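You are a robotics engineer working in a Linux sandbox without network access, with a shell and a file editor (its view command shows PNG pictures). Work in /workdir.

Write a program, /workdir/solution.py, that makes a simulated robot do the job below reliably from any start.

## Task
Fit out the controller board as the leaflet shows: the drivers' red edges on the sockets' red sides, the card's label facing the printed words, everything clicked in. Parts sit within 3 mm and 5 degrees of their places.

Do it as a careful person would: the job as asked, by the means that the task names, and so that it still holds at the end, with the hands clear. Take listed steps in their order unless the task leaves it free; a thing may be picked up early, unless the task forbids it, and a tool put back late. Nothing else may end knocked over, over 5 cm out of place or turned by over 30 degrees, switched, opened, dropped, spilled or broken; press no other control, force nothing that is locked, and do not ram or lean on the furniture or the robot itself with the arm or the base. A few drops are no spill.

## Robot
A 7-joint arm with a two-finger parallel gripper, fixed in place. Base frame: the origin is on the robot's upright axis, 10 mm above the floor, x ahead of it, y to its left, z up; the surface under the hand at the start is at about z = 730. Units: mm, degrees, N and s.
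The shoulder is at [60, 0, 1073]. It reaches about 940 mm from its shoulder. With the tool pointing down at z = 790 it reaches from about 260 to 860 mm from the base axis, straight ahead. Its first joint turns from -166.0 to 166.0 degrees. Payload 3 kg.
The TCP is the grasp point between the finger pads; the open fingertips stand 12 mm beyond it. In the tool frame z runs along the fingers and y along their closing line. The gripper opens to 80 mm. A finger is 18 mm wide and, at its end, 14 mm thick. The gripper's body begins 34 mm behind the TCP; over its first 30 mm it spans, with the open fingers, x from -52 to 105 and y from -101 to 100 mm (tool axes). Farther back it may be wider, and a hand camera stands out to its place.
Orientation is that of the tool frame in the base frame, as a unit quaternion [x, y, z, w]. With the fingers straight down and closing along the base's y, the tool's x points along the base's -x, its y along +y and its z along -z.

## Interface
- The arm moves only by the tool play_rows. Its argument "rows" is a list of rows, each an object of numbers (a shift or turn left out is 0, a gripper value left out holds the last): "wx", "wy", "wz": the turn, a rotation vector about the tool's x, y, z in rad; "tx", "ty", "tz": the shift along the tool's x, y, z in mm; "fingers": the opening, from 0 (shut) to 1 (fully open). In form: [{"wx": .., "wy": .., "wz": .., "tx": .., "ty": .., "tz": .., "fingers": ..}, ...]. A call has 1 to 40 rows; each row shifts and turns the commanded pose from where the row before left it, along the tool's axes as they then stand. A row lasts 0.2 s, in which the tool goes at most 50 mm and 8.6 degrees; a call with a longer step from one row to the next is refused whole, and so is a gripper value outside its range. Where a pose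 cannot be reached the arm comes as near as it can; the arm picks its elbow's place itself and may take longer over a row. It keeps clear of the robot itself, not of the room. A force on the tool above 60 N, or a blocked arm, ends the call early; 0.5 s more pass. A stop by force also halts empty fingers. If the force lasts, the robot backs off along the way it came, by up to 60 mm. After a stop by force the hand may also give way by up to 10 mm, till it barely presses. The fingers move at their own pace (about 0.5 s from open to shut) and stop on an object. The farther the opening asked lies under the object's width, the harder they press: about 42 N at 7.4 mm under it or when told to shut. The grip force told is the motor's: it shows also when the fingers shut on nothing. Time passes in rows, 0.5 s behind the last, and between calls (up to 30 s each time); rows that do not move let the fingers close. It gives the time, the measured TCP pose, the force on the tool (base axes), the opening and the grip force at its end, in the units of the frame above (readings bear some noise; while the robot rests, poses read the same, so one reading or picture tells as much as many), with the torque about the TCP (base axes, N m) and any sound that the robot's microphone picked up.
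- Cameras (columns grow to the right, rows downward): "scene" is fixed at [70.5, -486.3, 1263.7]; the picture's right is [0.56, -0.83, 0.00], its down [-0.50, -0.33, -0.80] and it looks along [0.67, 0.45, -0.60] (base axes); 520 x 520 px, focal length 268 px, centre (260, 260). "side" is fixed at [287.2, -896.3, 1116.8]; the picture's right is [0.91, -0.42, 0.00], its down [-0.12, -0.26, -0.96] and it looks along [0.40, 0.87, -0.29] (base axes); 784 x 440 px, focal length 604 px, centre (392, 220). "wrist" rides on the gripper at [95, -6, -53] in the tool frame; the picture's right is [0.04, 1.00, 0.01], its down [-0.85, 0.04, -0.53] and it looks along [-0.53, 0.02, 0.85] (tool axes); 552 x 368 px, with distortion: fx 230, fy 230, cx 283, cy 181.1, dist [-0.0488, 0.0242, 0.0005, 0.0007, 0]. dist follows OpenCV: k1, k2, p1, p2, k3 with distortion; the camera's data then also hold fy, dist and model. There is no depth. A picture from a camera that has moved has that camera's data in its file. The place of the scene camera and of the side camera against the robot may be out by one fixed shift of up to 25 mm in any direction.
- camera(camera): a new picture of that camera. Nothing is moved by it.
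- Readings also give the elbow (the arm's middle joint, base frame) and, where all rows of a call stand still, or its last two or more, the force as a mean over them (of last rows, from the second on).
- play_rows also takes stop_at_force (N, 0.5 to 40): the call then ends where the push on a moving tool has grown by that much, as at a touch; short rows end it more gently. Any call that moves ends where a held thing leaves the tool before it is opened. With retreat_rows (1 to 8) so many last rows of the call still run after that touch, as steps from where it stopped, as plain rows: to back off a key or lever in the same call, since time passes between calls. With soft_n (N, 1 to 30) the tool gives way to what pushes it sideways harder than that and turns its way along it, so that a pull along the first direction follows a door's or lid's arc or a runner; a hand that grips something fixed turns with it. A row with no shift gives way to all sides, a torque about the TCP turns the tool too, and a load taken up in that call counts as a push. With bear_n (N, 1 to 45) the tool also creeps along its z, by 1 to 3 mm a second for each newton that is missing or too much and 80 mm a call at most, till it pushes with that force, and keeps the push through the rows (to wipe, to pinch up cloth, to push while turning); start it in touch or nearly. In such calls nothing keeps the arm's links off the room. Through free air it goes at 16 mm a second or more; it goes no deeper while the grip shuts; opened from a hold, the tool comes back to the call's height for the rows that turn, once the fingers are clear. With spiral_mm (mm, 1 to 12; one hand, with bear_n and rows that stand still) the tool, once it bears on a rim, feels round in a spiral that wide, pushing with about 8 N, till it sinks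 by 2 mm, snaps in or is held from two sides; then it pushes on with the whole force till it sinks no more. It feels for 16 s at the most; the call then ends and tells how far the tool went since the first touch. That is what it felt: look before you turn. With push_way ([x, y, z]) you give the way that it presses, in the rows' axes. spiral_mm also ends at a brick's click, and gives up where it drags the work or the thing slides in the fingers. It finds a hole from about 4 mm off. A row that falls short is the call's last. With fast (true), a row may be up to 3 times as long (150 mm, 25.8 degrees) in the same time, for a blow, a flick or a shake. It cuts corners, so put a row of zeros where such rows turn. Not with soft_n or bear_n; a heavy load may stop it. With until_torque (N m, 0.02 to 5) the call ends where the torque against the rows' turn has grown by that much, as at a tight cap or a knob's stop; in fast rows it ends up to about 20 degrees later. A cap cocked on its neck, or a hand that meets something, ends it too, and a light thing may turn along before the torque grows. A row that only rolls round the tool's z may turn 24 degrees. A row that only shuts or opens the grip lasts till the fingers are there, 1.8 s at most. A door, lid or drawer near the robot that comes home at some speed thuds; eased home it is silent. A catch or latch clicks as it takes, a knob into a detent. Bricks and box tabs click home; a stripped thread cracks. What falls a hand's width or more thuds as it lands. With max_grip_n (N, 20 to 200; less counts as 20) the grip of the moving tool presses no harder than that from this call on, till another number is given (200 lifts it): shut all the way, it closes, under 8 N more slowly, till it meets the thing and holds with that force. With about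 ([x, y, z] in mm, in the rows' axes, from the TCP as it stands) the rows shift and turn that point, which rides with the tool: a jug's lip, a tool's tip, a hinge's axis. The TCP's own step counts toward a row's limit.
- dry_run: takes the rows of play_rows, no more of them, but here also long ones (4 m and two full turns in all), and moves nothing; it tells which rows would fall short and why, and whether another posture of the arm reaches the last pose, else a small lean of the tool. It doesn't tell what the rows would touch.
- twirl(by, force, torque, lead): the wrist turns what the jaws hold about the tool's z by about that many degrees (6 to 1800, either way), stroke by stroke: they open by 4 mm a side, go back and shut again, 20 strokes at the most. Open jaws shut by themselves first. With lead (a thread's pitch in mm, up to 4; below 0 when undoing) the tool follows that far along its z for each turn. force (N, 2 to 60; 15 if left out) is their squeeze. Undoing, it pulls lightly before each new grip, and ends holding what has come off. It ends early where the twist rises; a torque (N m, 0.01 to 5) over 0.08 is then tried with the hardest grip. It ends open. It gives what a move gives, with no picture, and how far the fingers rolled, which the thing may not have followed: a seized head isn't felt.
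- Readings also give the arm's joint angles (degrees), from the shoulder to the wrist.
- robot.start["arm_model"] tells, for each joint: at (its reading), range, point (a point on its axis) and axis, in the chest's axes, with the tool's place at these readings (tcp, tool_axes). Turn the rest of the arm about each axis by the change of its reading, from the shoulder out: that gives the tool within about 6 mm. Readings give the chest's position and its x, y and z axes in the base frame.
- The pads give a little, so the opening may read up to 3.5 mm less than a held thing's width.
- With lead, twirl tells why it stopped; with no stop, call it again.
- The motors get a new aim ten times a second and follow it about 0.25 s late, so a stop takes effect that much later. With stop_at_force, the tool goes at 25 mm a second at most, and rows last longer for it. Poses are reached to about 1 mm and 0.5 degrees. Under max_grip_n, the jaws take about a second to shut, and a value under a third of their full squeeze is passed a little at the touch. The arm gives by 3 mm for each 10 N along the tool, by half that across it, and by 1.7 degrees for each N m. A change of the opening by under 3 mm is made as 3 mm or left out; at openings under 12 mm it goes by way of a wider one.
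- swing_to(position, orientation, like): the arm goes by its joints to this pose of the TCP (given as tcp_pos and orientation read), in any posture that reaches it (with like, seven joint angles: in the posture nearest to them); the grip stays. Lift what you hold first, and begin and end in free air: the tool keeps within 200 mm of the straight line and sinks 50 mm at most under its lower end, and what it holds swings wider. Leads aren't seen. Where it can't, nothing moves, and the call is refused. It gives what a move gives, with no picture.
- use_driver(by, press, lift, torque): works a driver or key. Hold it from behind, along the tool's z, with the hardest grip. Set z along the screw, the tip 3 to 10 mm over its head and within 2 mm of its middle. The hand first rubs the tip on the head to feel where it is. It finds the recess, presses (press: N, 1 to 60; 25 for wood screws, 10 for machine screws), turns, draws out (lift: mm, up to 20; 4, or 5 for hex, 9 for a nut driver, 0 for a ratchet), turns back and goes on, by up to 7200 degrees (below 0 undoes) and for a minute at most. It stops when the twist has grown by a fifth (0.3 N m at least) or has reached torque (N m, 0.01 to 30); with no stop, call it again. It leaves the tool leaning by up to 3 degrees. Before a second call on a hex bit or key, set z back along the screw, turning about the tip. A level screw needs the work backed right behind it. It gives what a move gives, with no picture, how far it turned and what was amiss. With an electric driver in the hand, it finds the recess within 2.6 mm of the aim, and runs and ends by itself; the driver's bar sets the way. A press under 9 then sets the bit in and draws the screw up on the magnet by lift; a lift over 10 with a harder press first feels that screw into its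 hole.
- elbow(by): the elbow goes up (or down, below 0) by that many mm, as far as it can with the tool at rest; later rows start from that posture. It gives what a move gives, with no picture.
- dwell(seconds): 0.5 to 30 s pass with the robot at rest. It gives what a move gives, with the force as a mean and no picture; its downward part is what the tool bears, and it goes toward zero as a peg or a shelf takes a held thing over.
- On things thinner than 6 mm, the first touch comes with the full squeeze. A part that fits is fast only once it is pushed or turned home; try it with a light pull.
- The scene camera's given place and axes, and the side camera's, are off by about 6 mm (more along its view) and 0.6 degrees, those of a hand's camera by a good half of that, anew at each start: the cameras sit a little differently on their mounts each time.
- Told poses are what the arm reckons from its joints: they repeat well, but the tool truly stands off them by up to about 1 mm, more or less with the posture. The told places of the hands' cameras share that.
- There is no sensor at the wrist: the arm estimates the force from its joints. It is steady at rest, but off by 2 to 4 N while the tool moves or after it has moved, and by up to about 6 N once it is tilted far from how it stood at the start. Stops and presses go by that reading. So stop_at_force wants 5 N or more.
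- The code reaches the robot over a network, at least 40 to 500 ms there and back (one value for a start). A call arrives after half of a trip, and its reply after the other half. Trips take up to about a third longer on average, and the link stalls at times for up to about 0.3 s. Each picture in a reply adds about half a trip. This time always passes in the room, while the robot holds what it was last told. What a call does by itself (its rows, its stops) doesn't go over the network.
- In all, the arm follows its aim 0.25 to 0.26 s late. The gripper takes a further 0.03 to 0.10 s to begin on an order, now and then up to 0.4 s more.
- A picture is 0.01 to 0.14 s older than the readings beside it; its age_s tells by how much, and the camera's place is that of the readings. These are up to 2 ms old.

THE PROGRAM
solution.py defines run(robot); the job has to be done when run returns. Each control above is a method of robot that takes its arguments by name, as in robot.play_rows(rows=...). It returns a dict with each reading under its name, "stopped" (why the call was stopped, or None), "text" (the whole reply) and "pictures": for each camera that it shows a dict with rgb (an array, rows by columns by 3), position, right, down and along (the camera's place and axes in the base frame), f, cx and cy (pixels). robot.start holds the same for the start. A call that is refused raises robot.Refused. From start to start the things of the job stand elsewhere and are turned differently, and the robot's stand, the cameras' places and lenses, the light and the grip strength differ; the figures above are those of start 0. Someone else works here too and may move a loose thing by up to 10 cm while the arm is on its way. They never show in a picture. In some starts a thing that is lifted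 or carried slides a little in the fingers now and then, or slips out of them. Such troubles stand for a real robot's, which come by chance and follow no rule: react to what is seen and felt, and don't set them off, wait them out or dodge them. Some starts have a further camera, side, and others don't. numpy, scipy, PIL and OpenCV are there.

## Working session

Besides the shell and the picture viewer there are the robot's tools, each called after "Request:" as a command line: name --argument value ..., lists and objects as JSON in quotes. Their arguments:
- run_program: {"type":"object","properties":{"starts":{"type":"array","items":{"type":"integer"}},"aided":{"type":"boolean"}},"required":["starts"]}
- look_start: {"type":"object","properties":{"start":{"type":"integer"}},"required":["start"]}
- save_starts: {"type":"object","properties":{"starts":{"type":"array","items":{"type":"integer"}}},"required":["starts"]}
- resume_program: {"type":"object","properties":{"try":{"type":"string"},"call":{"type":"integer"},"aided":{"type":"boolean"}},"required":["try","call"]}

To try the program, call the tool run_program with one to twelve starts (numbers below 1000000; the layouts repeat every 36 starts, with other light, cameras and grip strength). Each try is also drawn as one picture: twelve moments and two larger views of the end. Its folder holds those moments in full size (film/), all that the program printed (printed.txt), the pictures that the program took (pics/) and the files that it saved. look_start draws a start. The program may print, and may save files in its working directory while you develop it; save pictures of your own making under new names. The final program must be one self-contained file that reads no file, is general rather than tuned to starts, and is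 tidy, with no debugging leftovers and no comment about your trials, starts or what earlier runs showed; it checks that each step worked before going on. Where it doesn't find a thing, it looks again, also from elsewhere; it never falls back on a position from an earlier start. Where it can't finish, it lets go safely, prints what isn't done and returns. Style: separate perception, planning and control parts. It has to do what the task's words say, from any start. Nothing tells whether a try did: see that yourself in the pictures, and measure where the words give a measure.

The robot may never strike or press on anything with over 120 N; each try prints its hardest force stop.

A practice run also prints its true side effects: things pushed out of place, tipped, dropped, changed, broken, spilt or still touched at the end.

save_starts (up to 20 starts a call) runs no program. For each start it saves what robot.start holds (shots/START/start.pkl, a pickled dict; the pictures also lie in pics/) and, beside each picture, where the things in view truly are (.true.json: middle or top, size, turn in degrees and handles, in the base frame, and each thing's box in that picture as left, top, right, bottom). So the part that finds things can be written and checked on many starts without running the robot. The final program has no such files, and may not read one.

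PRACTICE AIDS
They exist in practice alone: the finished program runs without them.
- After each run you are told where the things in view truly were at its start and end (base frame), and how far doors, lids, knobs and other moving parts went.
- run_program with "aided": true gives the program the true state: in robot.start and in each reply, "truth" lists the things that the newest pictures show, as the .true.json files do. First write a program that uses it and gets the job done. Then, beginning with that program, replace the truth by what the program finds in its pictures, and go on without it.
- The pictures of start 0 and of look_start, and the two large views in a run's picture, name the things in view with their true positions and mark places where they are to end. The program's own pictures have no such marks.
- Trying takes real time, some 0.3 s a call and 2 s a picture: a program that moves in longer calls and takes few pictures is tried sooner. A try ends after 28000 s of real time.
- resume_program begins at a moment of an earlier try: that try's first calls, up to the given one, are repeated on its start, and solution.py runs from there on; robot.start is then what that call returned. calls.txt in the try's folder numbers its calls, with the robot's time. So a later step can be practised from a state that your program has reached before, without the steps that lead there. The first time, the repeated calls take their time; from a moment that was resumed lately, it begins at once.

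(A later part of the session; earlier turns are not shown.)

```bash
cd /workdir; ls; wc -l src/*.py; cat src/*.py | diff - solution.py && echo same; ls runs | tail -5
```

```text
dev
pics
runs
shots
solution.py
src
start0
   141 src/00_head.py
   224 src/10_drawings.py
   308 src/20_views.py
   279 src/30_parts.py
   211 src/35_world.py
   113 src/40_arm_model.py
   427 src/50_plan.py
   126 src/60_arm.py
   464 src/70_job.py
  2293 total
same
043_start2237
043_start2276
043_start2315
043_start2354
044_start2081
```

```bash
cd /workdir; cat src/70_job.py
```

```text
# ======================================================================================
# Control: the job
# ======================================================================================

class Job:
    """Finds the kit and its parts, and fits them one by one."""
    REACH_MIDDLE = (600, 0, 748)
    CALIBRATION_VIEWS = ((-90, 0, 0), (0, 0, 0), (0, -30, -65), (0, -30, 65),
                         (90, -30, -55), (90, -30, 40), (90, 0, 0), (180, 0, 0))
    FEELING = ((0, 0), (1, 0), (-1, 0), (0, 1), (0, -1), (2, 0), (-2, 0), (1, 1), (-1, 1), (1, -1), (-1, -1))
    GRASPS_BEFORE_NEW_SEARCH = 3
    TOLERANCE = 3

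    def __init__(self, robot):
        self.robot, self.arm, self.kinematics = robot, Arm(robot), Kinematics(robot.start)
        self.bracket = apply(inverse(self.arm.tool), robot.start["pictures"]["wrist"]["position"])
        self.world = self.planner = self.held = self.grasp = None
        self.lost = []

    @contextlib.contextmanager
    def attempt(self, name):
        """After a trouble in a step, tell of it and back off."""
        try:
            yield
        except Trouble as trouble:
            print(f"{name}: {trouble}; trying again.")
            self.arm.back_off()

    # ---- finding things

    def kit_guesses(self):
        """Rough poses of the kit: from the fixed cameras first, then from looks around."""
        for name in ("scene", "side"):
            if name in self.robot.start["pictures"]:
                yield spot_kit(View(self.robot.start["pictures"][name]), self.REACH_MIDDLE)[1]
        for way in (0, 35, -35, 65, -65, 15, -15):
            self.arm.move(hand(apply(turn(EZ, way), (480, 0, 1120)), way, -10), opening=80)
            yield spot_kit(self.arm.look(), self.REACH_MIDDLE)[1]

    def take_bearings(self):
        """Find the kit and measure it. Gives the views taken."""
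        for kit in self.kit_guesses():
            if abs(wrap(heading(kit[:3, 1]) - heading(kit[:3, 3]))) < 70 and 420 < np.hypot(*kit[:2, 3]) < 820:
                with self.attempt("the kit"):
                    return self.measure_kit(kit)
        raise Trouble("the controller board was not found")

    def measure_kit(self, kit):
        """From a rough pose of the kit, measure it, the camera's seat and the leaflet. Gives the views taken."""
        arm, way, front = self.arm, heading(kit[:3, 3]), heading(kit[:3, 1])
        arm.move(hand(apply(kit, (60, -120, 270)), front, 10), opening=80)
        wide = arm.look()
        arm.move(eye_at(apply(kit, (0, -90, 210)), front, -10, self.bracket))
        near = arm.look()
        share, seen, _ = spot_controller(near, kit, USUAL_SCALE, 70)
        if share < 0.45:
            raise Trouble("the controller board is not where it seemed to be")
        kit, views, spots = shift(*seen[:2, 3], kit[2, 3] + 4) @ turn(EZ, heading(seen[:3, 0])), [], []
        for yaw, x, y in self.CALIBRATION_VIEWS:
            T = hand(apply(kit, (0, -10, 88)), way + yaw) @ shift(x, y, 0)
            if self.kinematics.posture(T) is not None:
                arm.move(T)
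                view = arm.look()
                spot = spot_controller(view, kit, USUAL_SCALE, 70)
                if spot[0] > 0.5:
                    views.append(view)
                    spots.append(spot)
        if len(views) < 5:
            raise Trouble("the controller board did not show clearly")
        kit, scale, mount = calibrate(views, spots)
        rise = self.feel_height(apply(kit, (0, 24 * scale, 18 * scale)), front + 90)
        kit, arm.mount, views = raised(kit, rise), shift(rise * views[0].told[2, :3]) @ mount, [wide, near, *views]
        for view in views:
            view.set_mount(arm.mount)
        self.world = World(views, kit, scale)
        self.planner = Planner(self.kinematics, self.world)
        return views

    def feel_height(self, point, yaw):
        """How much higher than thought a level surface lies, by a light touch with the shut fingertips."""
        arm, goal = self.arm, hand(point + 12 * EZ, yaw)
        arm.move(raised(goal, 55), opening=0)
        arm.settle(raised(goal, 16))
        height = arm.touch(raised(goal, -14)) - 14
        arm.ease()
        arm.back_off()
        arm.move(raised(goal, 55))
        if not -12 < height < 14:
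            raise Trouble("the controller board was not felt where it was seen")
        return height

    def sweep(self, spots, height):
        """Look down from above spots in the kit's frame."""
        views = []
        for x, y in spots:
            T = self.planner.overlook(apply(self.world.kit.pose, (x, y, height)), self.bracket, hand_yaw(self.arm.aim))
            if T is not None and self.route(T):
                self.travel(T, opening=80)
                views.append(self.arm.look())
        return views

    def search(self, views=()):
        """Look over the table for the parts whose places are not known, closer and wider while some are missing."""
        world, views = self.world, list(views)
        sweeps = [([(-230, 100), (0, 110), (230, 100), (260, -100), (0, -130), (-260, -100)], 235),
                  ([(-330, -20), (-200, 20), (-300, 150), (-120, 170), (120, 130), (320, 90), (190, 10), (340, -40),
                    (150, -160), (0, -20), (-150, -160)], 165),
                  ([(-400, -180), (-150, -250), (150, -250), (420, -180), (430, 40), (-250, 250), (-420, 220)], 235)]
        for (spots, height), leniency, places in zip(sweeps, (0, 0.1, 0.2), (8, 25, 50)):
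            views += self.sweep(spots, height)
            with contextlib.suppress(Trouble):
                self.follow_kit(best_views(views, world.board.middle, 2), world.board.middle)
            self.forget_moved(views)
            missing = sorted((part for part in world.parts if part.pose is None),
                             key=lambda part: (SEARCH_ORDER.index(part.colour), -part.shape.radius))
            survey = Survey(views, world, {part.colour for part in missing})
            for part in missing:
                sighting = survey.sight(part, places)
                if sighting and not self.accept(part, sighting, 0.1) and sighting.merit > 0.4:
                    self.inspect(part, apply(sighting.pose, part.shape.middle), leniency)
                if part.pose is not None:
                    survey.strike_out(part)
                if world.heaps is None:
                    world.heaps = survey.heaps()
                    survey.strike_out(world.heaps)
            self.lost = [part for part in world.parts if part.pose is None]
            if not self.lost:
                return

    def follow_kit(self, views, point):
        """Find the kit again from views of the controller, also if it has been moved far."""
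        world = self.world
        if not views or world.follow(views, point):
            return
        share, T, _ = spot_controller(views[0], world.board.pose, world.scale, 130)
        if share > 0.5:
            world.move_kit(T)
        if not world.follow(views, point):
            raise Trouble("the controller board is not where it was")

    def forget_moved(self, views):
        for part in self.world.parts:
            if part.pose is not None and not part.seated and colour_misses(views, self.world, part):
                part.pose = None

    @staticmethod
    def accept(part, sighting, caution=0.0):
        sure = sighting is not None and sighting.merit > LEAST_MERIT[part.kind] + caution
        part.pose, part.resting = (sighting.pose, sighting.resting) if sure else (None, False)
        return sure

    def look_at(self, point, yaw, size=0.0):
        views = []
        for poses in itertools.islice(self.planner.viewpoints(point, yaw, size, self.load()), 8):
            for T in sorted(poses, key=lambda T: gap(T, self.arm.aim)[0]):
                if self.route(T):
                    self.travel(T)
                    views.append(self.arm.look())
            if len(views) > 1:
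                return views
        raise Trouble("there is no way to look at a place")

    def inspect(self, part, point, leniency=0.0):
        """Measure the pose of a part that lies near a point. Tells whether it is there."""
        world, size, views = self.world, 45 * (part.kind == "fan"), []
        upright = part.pose is not None and angle(part.pose[:3, 2], EZ) < 20
        yaw = heading(part.pose[:3, 0]) + 180 if upright else hand_yaw(self.arm.aim)
        for _ in range(2):
            views += self.look_at(point, yaw, size)
            if world.beyond(world.kit, point) < 45:
                world.follow(views, point)
            sighting = Finder(views, world, part, point).search()
            if sighting.merit < LEAST_MERIT[part.kind] + 0.3:
                others = Survey(views, world, [part.colour], point, (110, 110)).sight(part, 2)
                sighting = max(filter(None, (sighting, others)), key=lambda found: found.merit)
            middle = apply(sighting.pose, part.shape.middle)
            plain = (sighting.resting and sighting.merit > LEAST_MERIT[part.kind] + 0.2
                     and np.linalg.norm(middle - point) < 30)
            if plain or sighting.merit < 0.4:
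                break
            point, yaw = middle, hand_yaw(self.arm.aim)
            yaw += 90 if yaw < heading(point) + 45 else -90
        expected = part.pose is not None and np.linalg.norm(middle - part.middle) < 6
        self.accept(part, sighting, -0.25 if expected else -leniency)
        self.forget_moved(views)
        return part.pose is not None

    # ---- handling parts

    def load(self):
        return apply(self.grasp.hold, self.held.shape.skin.points[::5]) if self.held else NO_LOAD

    def route(self, goal, delay=0):
        return self.planner.route(self.arm.joints, self.arm.aim, goal, self.load(), delay)

    def travel(self, goal, opening=None):
        """Take the hand over everything and feel its way down to a pose; plan anew where the posture goes astray."""
        for delay in (0, 3, 3, 5, 5, 8, 12, 20):
            legs = self.route(goal, delay) or self.route(goal)
            if legs is None:
                break
            if all(self.go(leg, opening) for leg in legs):
                if self.arm.above(goal) > 2 and self.arm.lower(goal, 5, 15) > 3:
                    raise Trouble("the hand met something on the way down")
                return
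        raise Trouble("there is no route for the hand")

    def go(self, leg, opening):
        """Go one leg of a route. Tells whether it ended as foreseen."""
        if leg.poses:
            self.arm.move(*leg.poses, opening=opening)
        elif not self.arm.swing(self.kinematics.forward(leg.joints)[0], leg.joints):
            return False
        if self.held and self.arm.width < 0.4:
            raise Trouble("the part slipped out")
        return np.abs(self.arm.joints - leg.joints).max() < 25

    def pick(self, part, grasp):
        arm, world, above, middle = self.arm, self.world, raised(grasp.tool, 27), part.middle
        self.planner.failed.append(grasp.tool)
        self.travel(above, opening=grasp.opening)
        arm.settle(above)
        bottom = raised(grasp.tool, -3.5 * from_floor(part, grasp))
        if arm.lower(raised(grasp.tool, 2.5), 4, 9) < 1.5:
            arm.creep(bottom)
        if arm.above(grasp.tool) > 2:
            raise Trouble("the fingers met something on the way down")
        arm.grip(0)
        foot = -part.shape.corners[:, 2].min() * (abs(grasp.hold[1, 2]) > 0.7)
        widest = grasp.opening - 3 if grasp.skew else grasp.width + 1.5
        if not max(grasp.width - foot - 2.8, 0.4) < arm.width < widest:
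            arm.grip(grasp.opening)
            raise Trouble("the fingers did not close on the part as planned")
        off = inverse(arm.tool) @ grasp.tool
        self.held, part.pose = part, None
        self.grasp = grasp._replace(hold=twist(np.r_[off[:3, 3], rotvec(off)] * [1, 0, 1, 0, 1, 0]) @ grasp.hold,
                                    width=max(grasp.width, arm.width))
        if world.beyond(world.board, middle) < 12:
            self.lift_off_board()
        arm.move(raised(grasp.tool, 16), step=8)

    def lift_off_board(self):
        """Lift the held part a little, and put it back if the controller comes up with it."""
        arm, views, start = self.arm, [], self.arm.aim
        for height in (0, 9):
            arm.move(raised(start, height), step=2)
            views.append(arm.look())
        if board_came_along(*views, self.world, self.held, self.grasp.hold):
            arm.lower(start, 2, 12)
            self.release(9)
            raise Trouble("the part sticks to the controller")

    def check_hold(self, views):
        self.grasp = self.grasp._replace(hold=find_hold(views, self.world, self.held, self.grasp.hold))

    def release(self, play):
        self.arm.grip(self.grasp.width + play)
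        self.held.pose, self.held.resting = self.arm.tool @ self.grasp.hold, False
        self.held, self.planner.failed = None, []
        self.arm.move(raised(self.arm.aim, 24), step=12)

    def put(self, seat, purpose):
        """Stand or lay the held part down."""
        arm, part = self.arm, self.held
        stands = self.world.stands(part.kind)
        if purpose == "stand" and stands:
            point = np.mean(stands, 0)[:3, 3]
            views = self.look_at(point, heading(self.world.kit.pose[:3, 1]))
            self.world.follow(views, point)
        else:
            self.travel(raised(arm.aim, 30))
            views = [arm.look()]
        self.check_hold(views)
        terrain = Terrain(self.world)
        places = (self.planner.place(part, self.grasp, seat, way, terrain) for way in (purpose, "lay", "shift"))
        place = next(filter(None, places), None)
        if place is None:
            raise Trouble("there is no room to put the part down")
        self.travel(raised(place.tool, place.entry + 14))
        for x, y in self.FEELING if place.entry else self.FEELING[:1]:
            goal = shift(self.world.kit.pose[:3, :3] @ (1.6 * y, 1.1 * x, 0)) @ place.tool
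            if arm.lower(raised(goal, place.entry + 2.5), 4, 8) < 1.5:
                if place.entry:
                    arm.settle(raised(goal, place.entry + 2))
                arm.creep(goal)
            if not place.entry or arm.above(goal) < 2.2:
                return self.release(10 if place.entry else 14)
            arm.move(raised(arm.aim, 4))
        raise Trouble("the part did not go into its holder")

    def insert(self, seat):
        """Push the held part into its seat and let go. Tells whether it clicked."""
        arm, world = self.arm, self.world
        for x, y in self.FEELING[:7]:
            views = self.look_at(world.home(seat)[:3, 3], hand_yaw(world.home(seat) @ inverse(self.grasp.hold)))
            self.follow_kit(views, world.home(seat)[:3, 3])
            self.check_hold(views)
            if not self.planner.may_seat(self.held, self.grasp):
                raise Trouble("the part has slid in the fingers")
            goal = world.home(seat) @ inverse(self.grasp.hold) @ shift(1.3 * x, 1.3 * y, 0)
            self.travel(raised(goal, seat.depth + 14))
            if self.push_in(goal, seat.depth):
                clicked = arm.clicked
                self.release(9)
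                return clicked
        raise Trouble("the part did not go into its seat")

    def push_in(self, goal, depth):
        """One try to push the held part home at a tool pose. Tells whether it went in; if not, it is lifted again."""
        arm, inside = self.arm, 4.2 if self.held.kind == "fan" else depth - 1.8
        if arm.lower(raised(goal, depth + 3.5), 4, 8) > 1.5:
            raise Trouble("the part met something above its seat")
        arm.settle(raised(goal, depth + 2.2))
        rest, lowest, arm.clicked = arm.force, goal[2, 3] - 3.5, False
        touch = arm.touch(raised(goal, -1)) - 1
        arm.press(rest, 21, lowest)
        if arm.above(goal) < inside or self.held.kind != "fan" and touch - arm.above(goal) > 0.7:
            arm.press(rest, 50, lowest)
        slid_on = arm.tool[2, 3] < lowest
        arm.ease()
        if not arm.clicked and not slid_on:
            arm.move(raised(arm.aim, depth + 4 - arm.above(goal)), step=3)
            return False
        return True

    def press_top(self, part, seat):
        """Press a part that stands in its seat with the shut fingertips. Tells whether it then is home."""
        arm = self.arm
        goal = self.world.home(seat) @ hand((0, 0, part.shape.corners[:, 2].max() + 12), 180)
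        goal = goal if self.planner.reaches(goal) else goal @ HALF_TURN
        self.travel(raised(goal, seat.depth + 5), opening=0)
        arm.settle(raised(goal, seat.depth + 5))
        rest, arm.clicked = arm.force, False
        arm.touch(raised(goal, -1))
        arm.press(rest, 48, goal[2, 3] - 3)
        home = arm.clicked or -2 < arm.above(goal) < self.TOLERANCE
        arm.ease()
        arm.move(raised(arm.aim, seat.depth + 15), step=10)
        return home

    def check_seat(self, part, seat):
        """Look at a part in its seat. Gives how far off home it is in mm and degrees, or None if it is not there."""
        world = self.world
        middle, front = apply(world.home(seat), part.shape.middle), heading(world.board.pose[:3, 1])
        views = self.look_at(middle, front + 45 * (part.kind != "card"), 45 * (part.kind == "fan"))
        world.follow(views, middle)
        sighting = Finder(views, world, part, middle).refine(world.home(seat), False, loyalty=0.1)
        if sighting.merit < 0.85:
            return None
        part.pose = sighting.pose
        return gap(sighting.pose, world.home(seat))

    def fit(self, seat):
        """Bring a part into a seat, by as many regrasps as it takes."""
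        world, planner, part, setbacks, moves = self.world, self.planner, None, [], []
        if not any(other.shape is seat.shape for other in world.loose()):
            self.lost = []
        for _ in range(24):
            with self.attempt(seat.name):
                self.free_hand()
                missing = any(other.pose is None for other in world.parts if other not in self.lost)
                if missing or len(planner.failed) == self.GRASPS_BEFORE_NEW_SEARCH:
                    self.wipe_fingers()
                    self.search()
                choices = [other for other in world.loose() if other.shape is seat.shape]
                if not choices:
                    return
                part = min(choices, key=lambda other: (setbacks.count(other), other is not part,
                                                       np.linalg.norm(other.middle - planner.bench[0][0])))
                if not self.inspect(part, part.middle):
                    continue
                if world.in_seat(part, seat) and self.finish_seat(part, seat, False):
                    return
                grasp, purpose = planner.plan(part, seat)
                moves = [] if purpose == "seat" else [*moves, (part, purpose == "stand")]
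                if grasp is None:
                    setbacks.append(part)
                    self.make_room(planner.hindrance(part, seat, "seat", "stand", "lay", "shift"))
                    continue
                lays, stands = moves.count((part, False)), moves.count((part, True))
                if purpose != "stand" and lays > 1 and self.make_room(planner.hindrance(part, seat, "seat", "stand")):
                    continue
                if max(lays, stands) > 2:
                    planner.shun(part.middle)
                self.pick(part, grasp)
                if purpose != "seat":
                    self.put(seat, purpose)
                elif self.finish_seat(part, seat, self.insert(seat)):
                    return

    def finish_seat(self, part, seat, clicked):
        """Make sure by sight, and in doubt by a press, that a part is home."""
        off = self.check_seat(part, seat)
        if off and off[1] > 90:
            raise Trouble("the part sits the wrong way round")
        seen = off and self.world.in_seat(part, seat)
        home = clicked and seen and off[0] < self.TOLERANCE
        if not home and (clicked or seen):
            home = self.press_top(part, seat) or clicked and seen
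        if home:
            part.pose, part.seated, seat.part = self.world.home(seat), True, part
        return part.seated

    def make_room(self, other):
        """Move a part that is in the way to the far end of the bench. Tells whether there was one."""
        if other and self.inspect(other, other.middle):
            grasp, purpose = self.planner.plan(other, None)
            if grasp:
                self.pick(other, grasp)
                self.put(None, purpose)
        return other is not None

    def wipe_fingers(self):
        """If a part has stuck to a pad, strip it off on the bench."""
        self.arm.grip(0)
        spot = self.planner.bare_spot()
        if self.arm.width > 0.4 and spot is not None:
            self.travel(raised(spot, 35))
            self.arm.grip(60)
            self.arm.lower(raised(spot, -1), 2, 18)
            self.arm.move(raised(spot, 35), step=12)

    def free_hand(self):
        """After a trouble: lay a part that is still held on the bench, or look where it fell."""
        part, below = self.held, np.r_[self.arm.tool[:2, 3], self.world.table + 12]
        if part and self.arm.width > 0.4:
            self.planner.shun(below)
            self.put(None, "lay")
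        elif part:
            self.held = None
            self.inspect(part, below)

    def work(self):
        views = self.take_bearings()
        with self.attempt("the search"):
            self.search(views)
        for seat in self.world.seats:
            self.fit(seat)

    def leave(self):
        """Let go of whatever is held, and take the hand clear of the work."""
        with contextlib.suppress(Trouble):
            self.free_hand()
        if self.held:
            with contextlib.suppress(Trouble):
                self.arm.lower(raised(self.arm.aim, self.world.table + 12 - self.arm.aim[2, 3]), 4, 6)
                self.release(12)
        self.travel(hand(apply(self.world.kit.pose, (0, -110, 170)), hand_yaw(self.arm.aim)))


def run(robot):
    job = Job(robot)
    for step in (job.work, job.leave):
        try:
            step()
        except Exception as trouble:
            print("Stopped:", trouble)
        if job.planner is None:
            print("Not done: nothing is fitted.")
            return
    undone = [seat.name for seat in job.world.seats if seat.part is None]
    print("Not done: " + ", ".join(undone) if undone else "All parts are clicked in.")
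```

```bash
cd /workdir; cat src/00_head.py src/20_views.py
```

```text
"""Fit out the printer controller board: five drivers, two fuses, the card, two plugs, the fan.

The file has five sections: geometry, the kit's drawings, perception, planning and control.
Lengths are mm, angles degrees; poses are 4 x 4 matrices in the base frame unless named otherwise.
"""
import collections
import contextlib
import copy
import functools
import itertools
import re

import cv2
import numpy as np
from scipy import ndimage
from scipy.spatial import ConvexHull, cKDTree
from scipy.spatial.transform import Rotation

# ======================================================================================
# Geometry
# ======================================================================================

EX, EY, EZ = np.eye(3)


def unit(v):
    v = np.asarray(v, float)
    return v / np.maximum(np.linalg.norm(v, axis=-1, keepdims=True), 1e-12)


def pose(rot=None, at=(0, 0, 0)):
    T = np.eye(4)
    if rot is not None:
        T[:3, :3] = rot
    T[:3, 3] = at
    return T


def shift(*at):
    return pose(at=at if len(at) == 3 else at[0])


def turn(axis, degrees):
    return pose(cv2.Rodrigues(unit(axis) * np.radians(degrees))[0])


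HALF_TURN = turn(EZ, 180)
BOTH_WAYS = (np.eye(4), HALF_TURN)


def twist(step):
    """The pose of a small step: three shifts and a rotation vector (rad)."""
    return pose(cv2.Rodrigues(np.array(step[3:6], float))[0], step[:3])


def inverse(T):
    return pose(T[:3, :3].T, -T[:3, :3].T @ T[:3, 3])


def apply(T, points):
    return np.asarray(points, float) @ T[:3, :3].T + T[:3, 3]


def rotvec(rot):
    return Rotation.from_matrix(rot[:3, :3]).as_rotvec()


def gap(A, B):
    """Distance and angle between two poses."""
    cos = (np.trace(A[:3, :3].T @ B[:3, :3]) - 1) / 2
    return np.linalg.norm(A[:3, 3] - B[:3, 3]), np.degrees(np.arccos(np.clip(cos, -1, 1)))


def angle(a, b):
    return np.degrees(np.arccos(np.clip(unit(a) @ unit(b), -1, 1)))


def heading(v):
    return np.degrees(np.arctan2(v[1], v[0]))


def wrap(degrees):
    return (degrees + 180) % 360 - 180


def box(size, z, x=0.0, y=0.0):
    """An axis-parallel box as [low corner, high corner], from its footprint and its z range."""
    return np.array([[x - size[0] / 2, y - size[1] / 2, z[0]], [x + size[0] / 2, y + size[1] / 2, z[1]]], float)


def corners(b):
    return np.asarray(b)[..., list(itertools.product((0, 1), repeat=3)), [0, 1, 2]]


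def blocked(origins, ways, boxes, shrink=0.08):
    """Which rays run into one of the boxes."""
    origins, ways = np.moveaxis(np.float32(origins), -1, 0), np.moveaxis(np.float32(ways), -1, 0)
    slopes = 1 / np.where(np.abs(ways) < 1e-9, np.float32(1e-9), ways)
    hit = np.zeros(np.broadcast_shapes(origins.shape[1:], ways.shape[1:]), bool)
    for low, high in np.float32(boxes) + np.float32([[shrink], [-shrink]]):
        enter, leave = 0, np.inf
        for k in range(3):
            a, b = (low[k] - origins[k]) * slopes[k], (high[k] - origins[k]) * slopes[k]
            enter, leave = np.maximum(enter, np.minimum(a, b)), np.minimum(leave, np.maximum(a, b))
        hit |= leave > enter
    return hit


def hidden(points, eye, things, shrink=0.08):
    """Which points are hidden from an eye by things, each given as its pose and its boxes."""
    hit = np.zeros(len(points), bool)
    for T, boxes in things:
        local, seer = (apply(np.linalg.inv(T), p) for p in (points, eye))
        hit |= blocked(local, seer - local, boxes, shrink)
    return hit


def box_distance(points, boxes):
    """Signed distance of each point to the nearest of the boxes."""
    boxes = np.asarray(boxes)
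    d = np.abs(points[..., None, :] - boxes.mean(1)) - (boxes[:, 1] - boxes[:, 0]) / 2
    return (np.linalg.norm(np.maximum(d, 0), axis=-1) + np.minimum(d.max(-1), 0)).min(-1)


def loop(points):
    points = np.asarray(points, float)
    return list(zip(points, np.roll(points, -1, 0)))


def rim(size, z, x=0.0, y=0.0):
    return loop([(x + a * size[0] / 2, y + b * size[1] / 2, z) for a, b in ((-1, -1), (1, -1), (1, 1), (-1, 1))])


def circle(radius, z, x=0.0, y=0.0, sides=12):
    a = np.arange(sides) * 2 * np.pi / sides
    radius = radius / np.cos(np.pi / sides)
    return loop(np.c_[x + radius * np.cos(a), y + radius * np.sin(a), np.full(sides, z)])


def box_lines(b):
    return [(p, q) for p, q in itertools.combinations(corners(b), 2) if np.sum(p != q) == 1]


# ======================================================================================
# Perception: pictures, edge fits and the kit
# ======================================================================================

def finger_boxes(opening):
    """The two fingers in the tool frame."""
    steps = (((-4, 12), 0, 14.5), ((-10, -4), 6, 20), ((-16, -10), 9, 24), ((-34, -16), 10, 27))
    return np.array([box((18, far - near), z, 0, side * (opening + near + far) / 2)
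                     for side in (-1, 1) for z, near, far in steps])


@functools.lru_cache(maxsize=8)
def pixel_rays(columns, rows, fx, fy, cx, cy, *dist):
    """Each pixel's line of sight in the camera's frame."""
    flat = np.float32(np.stack(np.meshgrid((np.arange(columns) - cx) / fx, (np.arange(rows) - cy) / fy), -1))
    if any(dist):
        flat = cv2.undistortPoints(flat.reshape(-1, 1, 2), np.eye(3), np.array(dist)).reshape(flat.shape)
    return np.dstack([flat, np.ones_like(flat[..., 0])])


class View:
    """One picture with its camera; tool and opening are given for the wrist camera."""

    def __init__(self, picture, tool=None, opening=0.0, mount=np.eye(4)):
        self.rgb = cv2.GaussianBlur(np.asarray(picture["rgb"], np.float32), (0, 0), 0.6)
        self.size = np.array(self.rgb.shape[1::-1])
        axes = np.transpose([picture[name] for name in ("right", "down", "along")])
        self.told = pose(Rotation.from_matrix(axes).as_matrix(), picture["position"])
        self.focal = np.array([picture["f"], picture.get("fy", picture["f"])])
        self.centre = np.array([picture["cx"], picture["cy"]])
        self.dist = [float(k) for k in picture.get("dist", np.zeros(5))]
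        self.rays = pixel_rays(*self.size, *self.focal, *self.centre, *self.dist)
        self.tool, self.opening = tool, opening
        self.set_mount(mount)

    def set_mount(self, mount):
        self.pose = self.told @ mount
        self.eye = self.pose[:3, 3]
        self.clear = np.ones(self.rgb.shape[:2], bool)
        if self.tool is not None:
            self.clear = ~self.cover(self.tool, finger_boxes(self.opening), 0.8)
        self.clear[[0, 1, -2, -1]] = self.clear[:, [0, 1, -2, -1]] = False

    def in_tool_frame(self):
        view = copy.copy(self)
        view.pose = inverse(self.tool) @ self.pose
        view.eye = view.pose[:3, 3]
        return view

    def lens(self, q):
        """Pixels of points given in the camera's frame."""
        k1, k2, p1, p2, k3 = self.dist
        depth = np.maximum(q[..., 2], 1.0)
        x, y = q[..., 0] / depth, q[..., 1] / depth
        x, y = np.clip(x, -8, 8), np.clip(y, -8, 8)
        r = np.minimum(x * x + y * y, 3.5)
        bulge = 1 + r * (k1 + r * (k2 + r * k3))
        return np.stack([x * bulge + 2 * p1 * x * y + p2 * (r + 2 * x * x),
                         y * bulge + 2 * p2 * x * y + p1 * (r + 2 * y * y)], -1) * self.focal + self.centre

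    def project(self, points):
        return self.lens(apply(inverse(self.pose), points))

    def pixel(self, uv):
        """Index (rows, columns) of the nearest pixels; points outside land on the picture's border."""
        return tuple(np.clip(uv[..., k] + 0.5, 0, int(self.size[k]) - 1).astype(np.int32) for k in (1, 0))

    def sees(self, points):
        return self.clear[self.pixel(self.project(points))]

    def cover(self, T, boxes, grow=0.0):
        """Mask of the pixels that the boxes cover."""
        mask = np.zeros(self.rgb.shape[:2], bool)
        camera = inverse(T) @ self.pose
        q = apply(inverse(camera), corners(boxes + [[-grow], [grow]]))
        uv, ahead = self.lens(q), q[..., 2:] > 5
        spare = 1 + 0.04 * np.ptp(uv, axis=1).max(1, keepdims=True) + 1e5 * ~ahead.all(1)
        low, high = np.clip([uv.min(1) - spare, uv.max(1) + spare + 1], 0, self.size).astype(int)
        for i in np.flatnonzero((high > low).all(1) & ahead.any((1, 2))):
            window = np.s_[low[i, 1]:high[i, 1], low[i, 0]:high[i, 0]]
            mask[window] |= blocked(camera[:3, 3], cv2.transform(self.rays[window], camera[:3, :3]), boxes[[i]], -grow)
        return mask

    def cut_out(self, point, radius, cell):
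        """The picture round a point, as a plain camera aimed at it would show it with cell mm to a pixel."""
        half, along = int(radius / cell), unit(point - self.eye)
        right = unit(np.cross(self.pose[:3, 1], along))
        down, focal = np.cross(along, right), round(np.linalg.norm(point - self.eye) / cell)
        u = np.arange(-half, half + 1)[:, None] / focal
        uv = self.project(self.eye + 100 * (along + u * right + u[:, None] * down))
        cut = View(dict(rgb=self.sample(uv), position=self.eye, right=right, down=down, along=along,
                        f=focal, cx=half, cy=half))
        cut.clear &= self.clear[self.pixel(uv)]
        return cut

    def sample(self, uv, image=None, smooth=cv2.INTER_LINEAR):
        uv = uv.astype(np.float32)
        return cv2.remap(self.rgb if image is None else image, uv[..., 0], uv[..., 1], smooth,
                         borderMode=cv2.BORDER_REPLICATE)


class EdgeMatch:
    """Where the picture has an edge beside each visible edge point of a shape posed at T."""

    def __init__(self, view, shape, T, reach, others=()):
        self.view = view
        world = apply(T, shape.edge_points)
        uv = view.project(world)
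        keep = np.flatnonzero(view.clear[view.pixel(uv)])
        keep = keep[~hidden(world[keep], view.eye, ((T, shape.boxes), *others))]
        self.points, uv = shape.edge_points[keep], uv[keep]
        along = unit(view.project(apply(T, self.points + 0.1 * shape.edge_ways[keep])) - uv)
        self.across = along[:, ::-1] * [1, -1]
        self.found, self.weight = uv, np.zeros(len(uv))
        if len(uv) > 2:
            offset, strength = self.search(uv, along, reach)
            self.found = uv + offset[:, None] * self.across
            self.weight = np.clip((strength - 1.5) / 8, 0, 1) * np.where(self.crowded(uv, along), 0.15, 1)

    def search(self, uv, along, reach):
        steps = np.arange(-reach - 1, reach + 1.01, 0.5)
        line = uv[:, None] + steps[:, None] * self.across[:, None]
        profile = np.mean([self.view.sample(line + side * along[:, None], smooth=cv2.INTER_CUBIC)
                           for side in (-1, 0, 1)], 0)
        slope = np.linalg.norm(profile[:, 2:] - profile[:, :-2], axis=-1)
        a, b, c, steps = slope[:, :-2], slope[:, 1:-1], slope[:, 2:], steps[2:-2]
        peaks = np.where((b >= a) & (b > c), b * np.exp(-1.5 * (steps / reach) ** 2), 0)
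        best = np.arange(len(uv)), peaks.argmax(1)
        a, b, c = a[best], b[best], c[best]
        fine = np.clip(0.25 * (a - c) / np.minimum(a - 2 * b + c, -1e-6), -0.5, 0.5)
        return steps[best[1]] + fine, np.where(peaks[best] > 0, b, 0)

    def crowded(self, uv, along):
        """Points with another, parallel edge too near to tell the two apart."""
        i, j = cKDTree(uv).query_pairs(3.2, output_type="ndarray").T
        apart = np.abs(((uv[i] - uv[j]) * self.across[i]).sum(1))
        near = (apart > 0.5) & (apart < 2.6) & (np.abs((along[i] * along[j]).sum(1)) > 0.95)
        return np.isin(np.arange(len(uv)), np.r_[i[near], j[near]])

    def error(self, in_camera):
        return ((self.view.lens(apply(in_camera, self.points)) - self.found) * self.across).sum(1)

    def share(self, T, within=0.8):
        """The share of the edge points that have an edge right at them."""
        on_edge = (np.abs(self.error(inverse(self.view.pose) @ T)) < within) & (self.weight > 0.02)
        return on_edge.sum() / max(len(on_edge), 20)


def adjust(matches, placing, x, sigma, softness, rounds=1):
    """Robust least squares on edge matches. placing(x) gives each match's pose in its camera; x ~ 0 +- sigma."""
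    def errors(values):
        return np.concatenate([match.error(T) for match, T in zip(matches, placing(values))])

    weight, prior = np.concatenate([match.weight for match in matches]), np.asarray(sigma, float) ** -2
    for _ in range(rounds):
        error, step = errors(x), np.zeros(len(x))
        slopes = np.transpose([(errors(x + 1e-5 * d) - error) / 1e-5 for d in np.eye(len(x))])
        for _ in range(6):
            w = weight / (1 + ((error + slopes @ step) / softness) ** 2)
            step = -np.linalg.solve(slopes.T @ (slopes * w[:, None]) + np.diag(prior),
                                    slopes.T @ (w * error) + prior * x)
        x = x + step
    return x


def fit_edges(views, shape, T, reaches, sigma, axes=np.eye(3), others=()):
    """Refine a pose on the pictures' edges; sigma is the doubt in mm and degrees along and about the given axes."""
    pivot = pose(axes, apply(T, shape.middle))
    sigma = np.maximum(np.r_[sigma[:3], np.radians(sigma[3:])], 1e-5)
    x = np.zeros(6)

    def moved(values):
        return pivot @ twist(values) @ inverse(pivot) @ T

    for reach in reaches:
        matches = [EdgeMatch(view, shape, moved(x), reach, others) for view in views]
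        x = adjust(matches, lambda values: [inverse(view.pose) @ moved(values) for view in views],
                   x, sigma, 0.25 * reach)
    return moved(x), np.mean([match.share(moved(x)) for match in matches])


def edge_maps(view):
    """For eight directions, how clearly each pixel lies on an edge that runs across that direction."""
    level = np.log(view.rgb + 25)
    du, dv = (cv2.Sobel(level, cv2.CV_32F, *order, scale=1 / 8) for order in ((1, 0), (0, 1)))
    steep = np.sqrt((du * du + dv * dv).sum(-1))
    maps = []
    for a in np.arange(8) * np.pi / 8:
        across = ((du * np.float32(np.cos(a)) + dv * np.float32(np.sin(a))) ** 2).sum(-1) / (steep ** 2 + 1e-6)
        strength = across ** 3 * steep / (steep + 0.08)
        maps.append(strength - cv2.GaussianBlur(strength, (0, 0), 3))
    return np.array(maps) * view.clear


def find_slide(views, things, point, leeway, others):
    """The level move that best lays the things' edges round a point onto the pictures' edges, and how well it does."""
    points = np.vstack([apply(thing.pose, thing.shape.edge_points) for thing in things])
    ways = np.vstack([thing.shape.edge_ways @ thing.pose[:3, :3].T for thing in things])
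    weights = np.exp(-0.5 * ((points - point) ** 2).sum(1) / 90 ** 2)
    solids = [(thing.pose, thing.shape.boxes) for thing in things] + list(others)
    shifts = floor_grid((leeway, leeway), max(0.6, leeway / 26)).reshape(-1, 3)
    yaws = np.arange(-leeway, leeway + 1) * 0.3
    score, total = np.zeros((len(yaws), len(shifts))), 0
    for view in views:
        seen = np.flatnonzero(view.sees(points) & (weights > 0.15))
        seen = seen[~hidden(points[seen], view.eye, solids)]
        seen = seen[::len(seen) // 500 + 1]
        maps, uv = edge_maps(view), view.project(points[seen])
        along = view.project(points[seen] + 0.1 * ways[seen]) - uv
        across = np.rint(np.arctan2(along[:, 0], -along[:, 1]) * 8 / np.pi).astype(int) % 8
        slopes = np.float32([view.project(points[seen] + way) - uv for way in (EX, EY)])
        moves = np.einsum("sk,kpc->spc", np.float32(shifts[:, :2]), slopes)
        for k, yaw in enumerate(yaws):
            turned = np.float32(view.project(point + apply(turn(EZ, yaw), points[seen] - point)))
            score[k] += maps[(across, *view.pixel(turned + moves))] @ weights[seen]
        total += weights[seen].sum()
    score = score / (total + 100) - 0.0007 * np.linalg.norm(shifts, axis=1) - 0.003 * np.abs(yaws)[:, None]
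    k, i = np.unravel_index(score.argmax(), score.shape)
    return shift(point + shifts[i]) @ turn(EZ, yaws[k]) @ shift(-point), score[k, i]


def hues(rgb):
    """Two hue channels and a weak brightness channel; a colour cast only adds a constant to them."""
    level = np.log(np.asarray(rgb, np.float32) + 8)
    return np.stack([level[..., 0] - level[..., 1], level[..., 1] - level[..., 2], 0.3 * level.mean(-1)], -1)


def floor_grid(half, cell):
    xs, ys = (cell * np.arange(-int(h / cell), int(h / cell) + 1) for h in half)
    return np.stack(np.broadcast_arrays(xs, ys[:, None], 0.0), -1)


def kit_from_above(half, cell):
    grid = floor_grid(half, cell)[..., :2]
    image = np.full(grid.shape[:2] + (3,), COLOURS["table"], np.float32)
    for material, b in [("mat", box((440, 200), (0, 0), -70, -180))] + draw_kit()[0] + draw_controller()[0]:
        if material:
            image[((grid >= b[0, :2]) & (grid <= b[1, :2])).all(-1)] = COLOURS[material]
    return cv2.GaussianBlur(hues(image), (0, 0), 0.8)


def match_kit(view, guess, half, leeway, cell, yaws, scales):
    """Slide a drawing of the kit over the picture as seen from above. Gives likeness, pose and scale."""
    templates = [kit_from_above(half, cell / scale) for scale in scales]
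    grid = floor_grid(np.add(half, leeway), cell)
    best = (-1.0, guess, 1.0)
    for yaw in yaws:
        frame = guess @ turn(EZ, yaw)
        uv = view.project(apply(frame, grid))
        image, seen = hues(view.sample(uv)), view.clear[view.pixel(uv)]
        if seen.sum() < 100:
            continue
        image[~seen] = np.median(image[seen], axis=0)
        image[::2, ::2] += 0.05
        for scale, template in zip(scales, templates):
            _, likeness, _, (u, v) = cv2.minMaxLoc(cv2.matchTemplate(image, template, cv2.TM_CCOEFF_NORMED))
            if likeness > best[0]:
                best = (likeness, frame @ shift(grid[v + template.shape[0] // 2, u + template.shape[1] // 2]), scale)
    return best


def spot_kit(view, around):
    """The kit's rough pose from one far picture, with its likeness."""
    return match_kit(view, shift(around), (340, 160), 650, 6, np.arange(0, 360, 6), [0.97])[:2]


def spot_controller(view, guess, scale, leeway):
    """The controller's pose and apparent scale in one near picture, with the share of its edges found."""
    lift = shift(0, 0, 13)
    _, T, scale = match_kit(view, guess @ lift, (125, 78), leeway, 1.5, np.arange(-8, 9, 2) * leeway / 60,
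                            scale * (1 + np.arange(-5, 6) * leeway / 2400))
    shape = Shape(draw_controller(), scale, 2.5)
    T, share = fit_edges([view], shape, T @ inverse(lift), (6, 4, 3, 2, 1.5), (8, 8, 15, 0.3, 0.3, 3))
    return share, T, scale


def meeting_point(origins, ways):
    flat = np.eye(3) - unit(ways)[:, :, None] * unit(ways)[:, None]
    return np.linalg.solve(flat.sum(0), np.einsum("nij,nj->i", flat, origins))


def calibrate(views, spots):
    """The controller's pose, the kit's scale and the wrist camera's true seat, from views all round."""
    nominal = Shape(draw_controller(), 1.0, 2.5)
    eyes = np.array([view.eye for view in views])
    start = pose(turn(EZ, heading(spots[0][1][:3, 0]))[:3, :3],
                 meeting_point(eyes, [T[:3, 3] for _, T, _ in spots] - eyes))

    def scaled(T, scale):
        return T @ np.diag([scale, scale, scale, 1])

    def unpack(x):
        return start @ twist([*x[:3], 0, 0, x[3]]), 1 + x[4], twist(x[5:11])

    def placing(x):
        T, scale, mount = unpack(x)
        return [inverse(view.told @ mount @ twist(wobble)) @ scaled(T, scale)
                for view, wobble in zip(views, x[11:].reshape(-1, 6))]

    sigma = [30, 30, 30, 0.1, 0.2] + [3] * 3 + [0.007] * 3 + ([0.1] * 3 + [0.0004] * 3) * len(views)
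    matches = [EdgeMatch(view, nominal, scaled(T, scale), 1.5) for view, (_, T, scale) in zip(views, spots)]
    x = adjust(matches, placing, np.zeros(len(sigma)), sigma, 30, rounds=2)
    for reach in (2, 1.5):
        matches = [EdgeMatch(view, nominal, view.pose @ T, reach) for view, T in zip(views, placing(x))]
        x = adjust(matches, placing, x, sigma, 0.25 * reach)
    return unpack(x)
```

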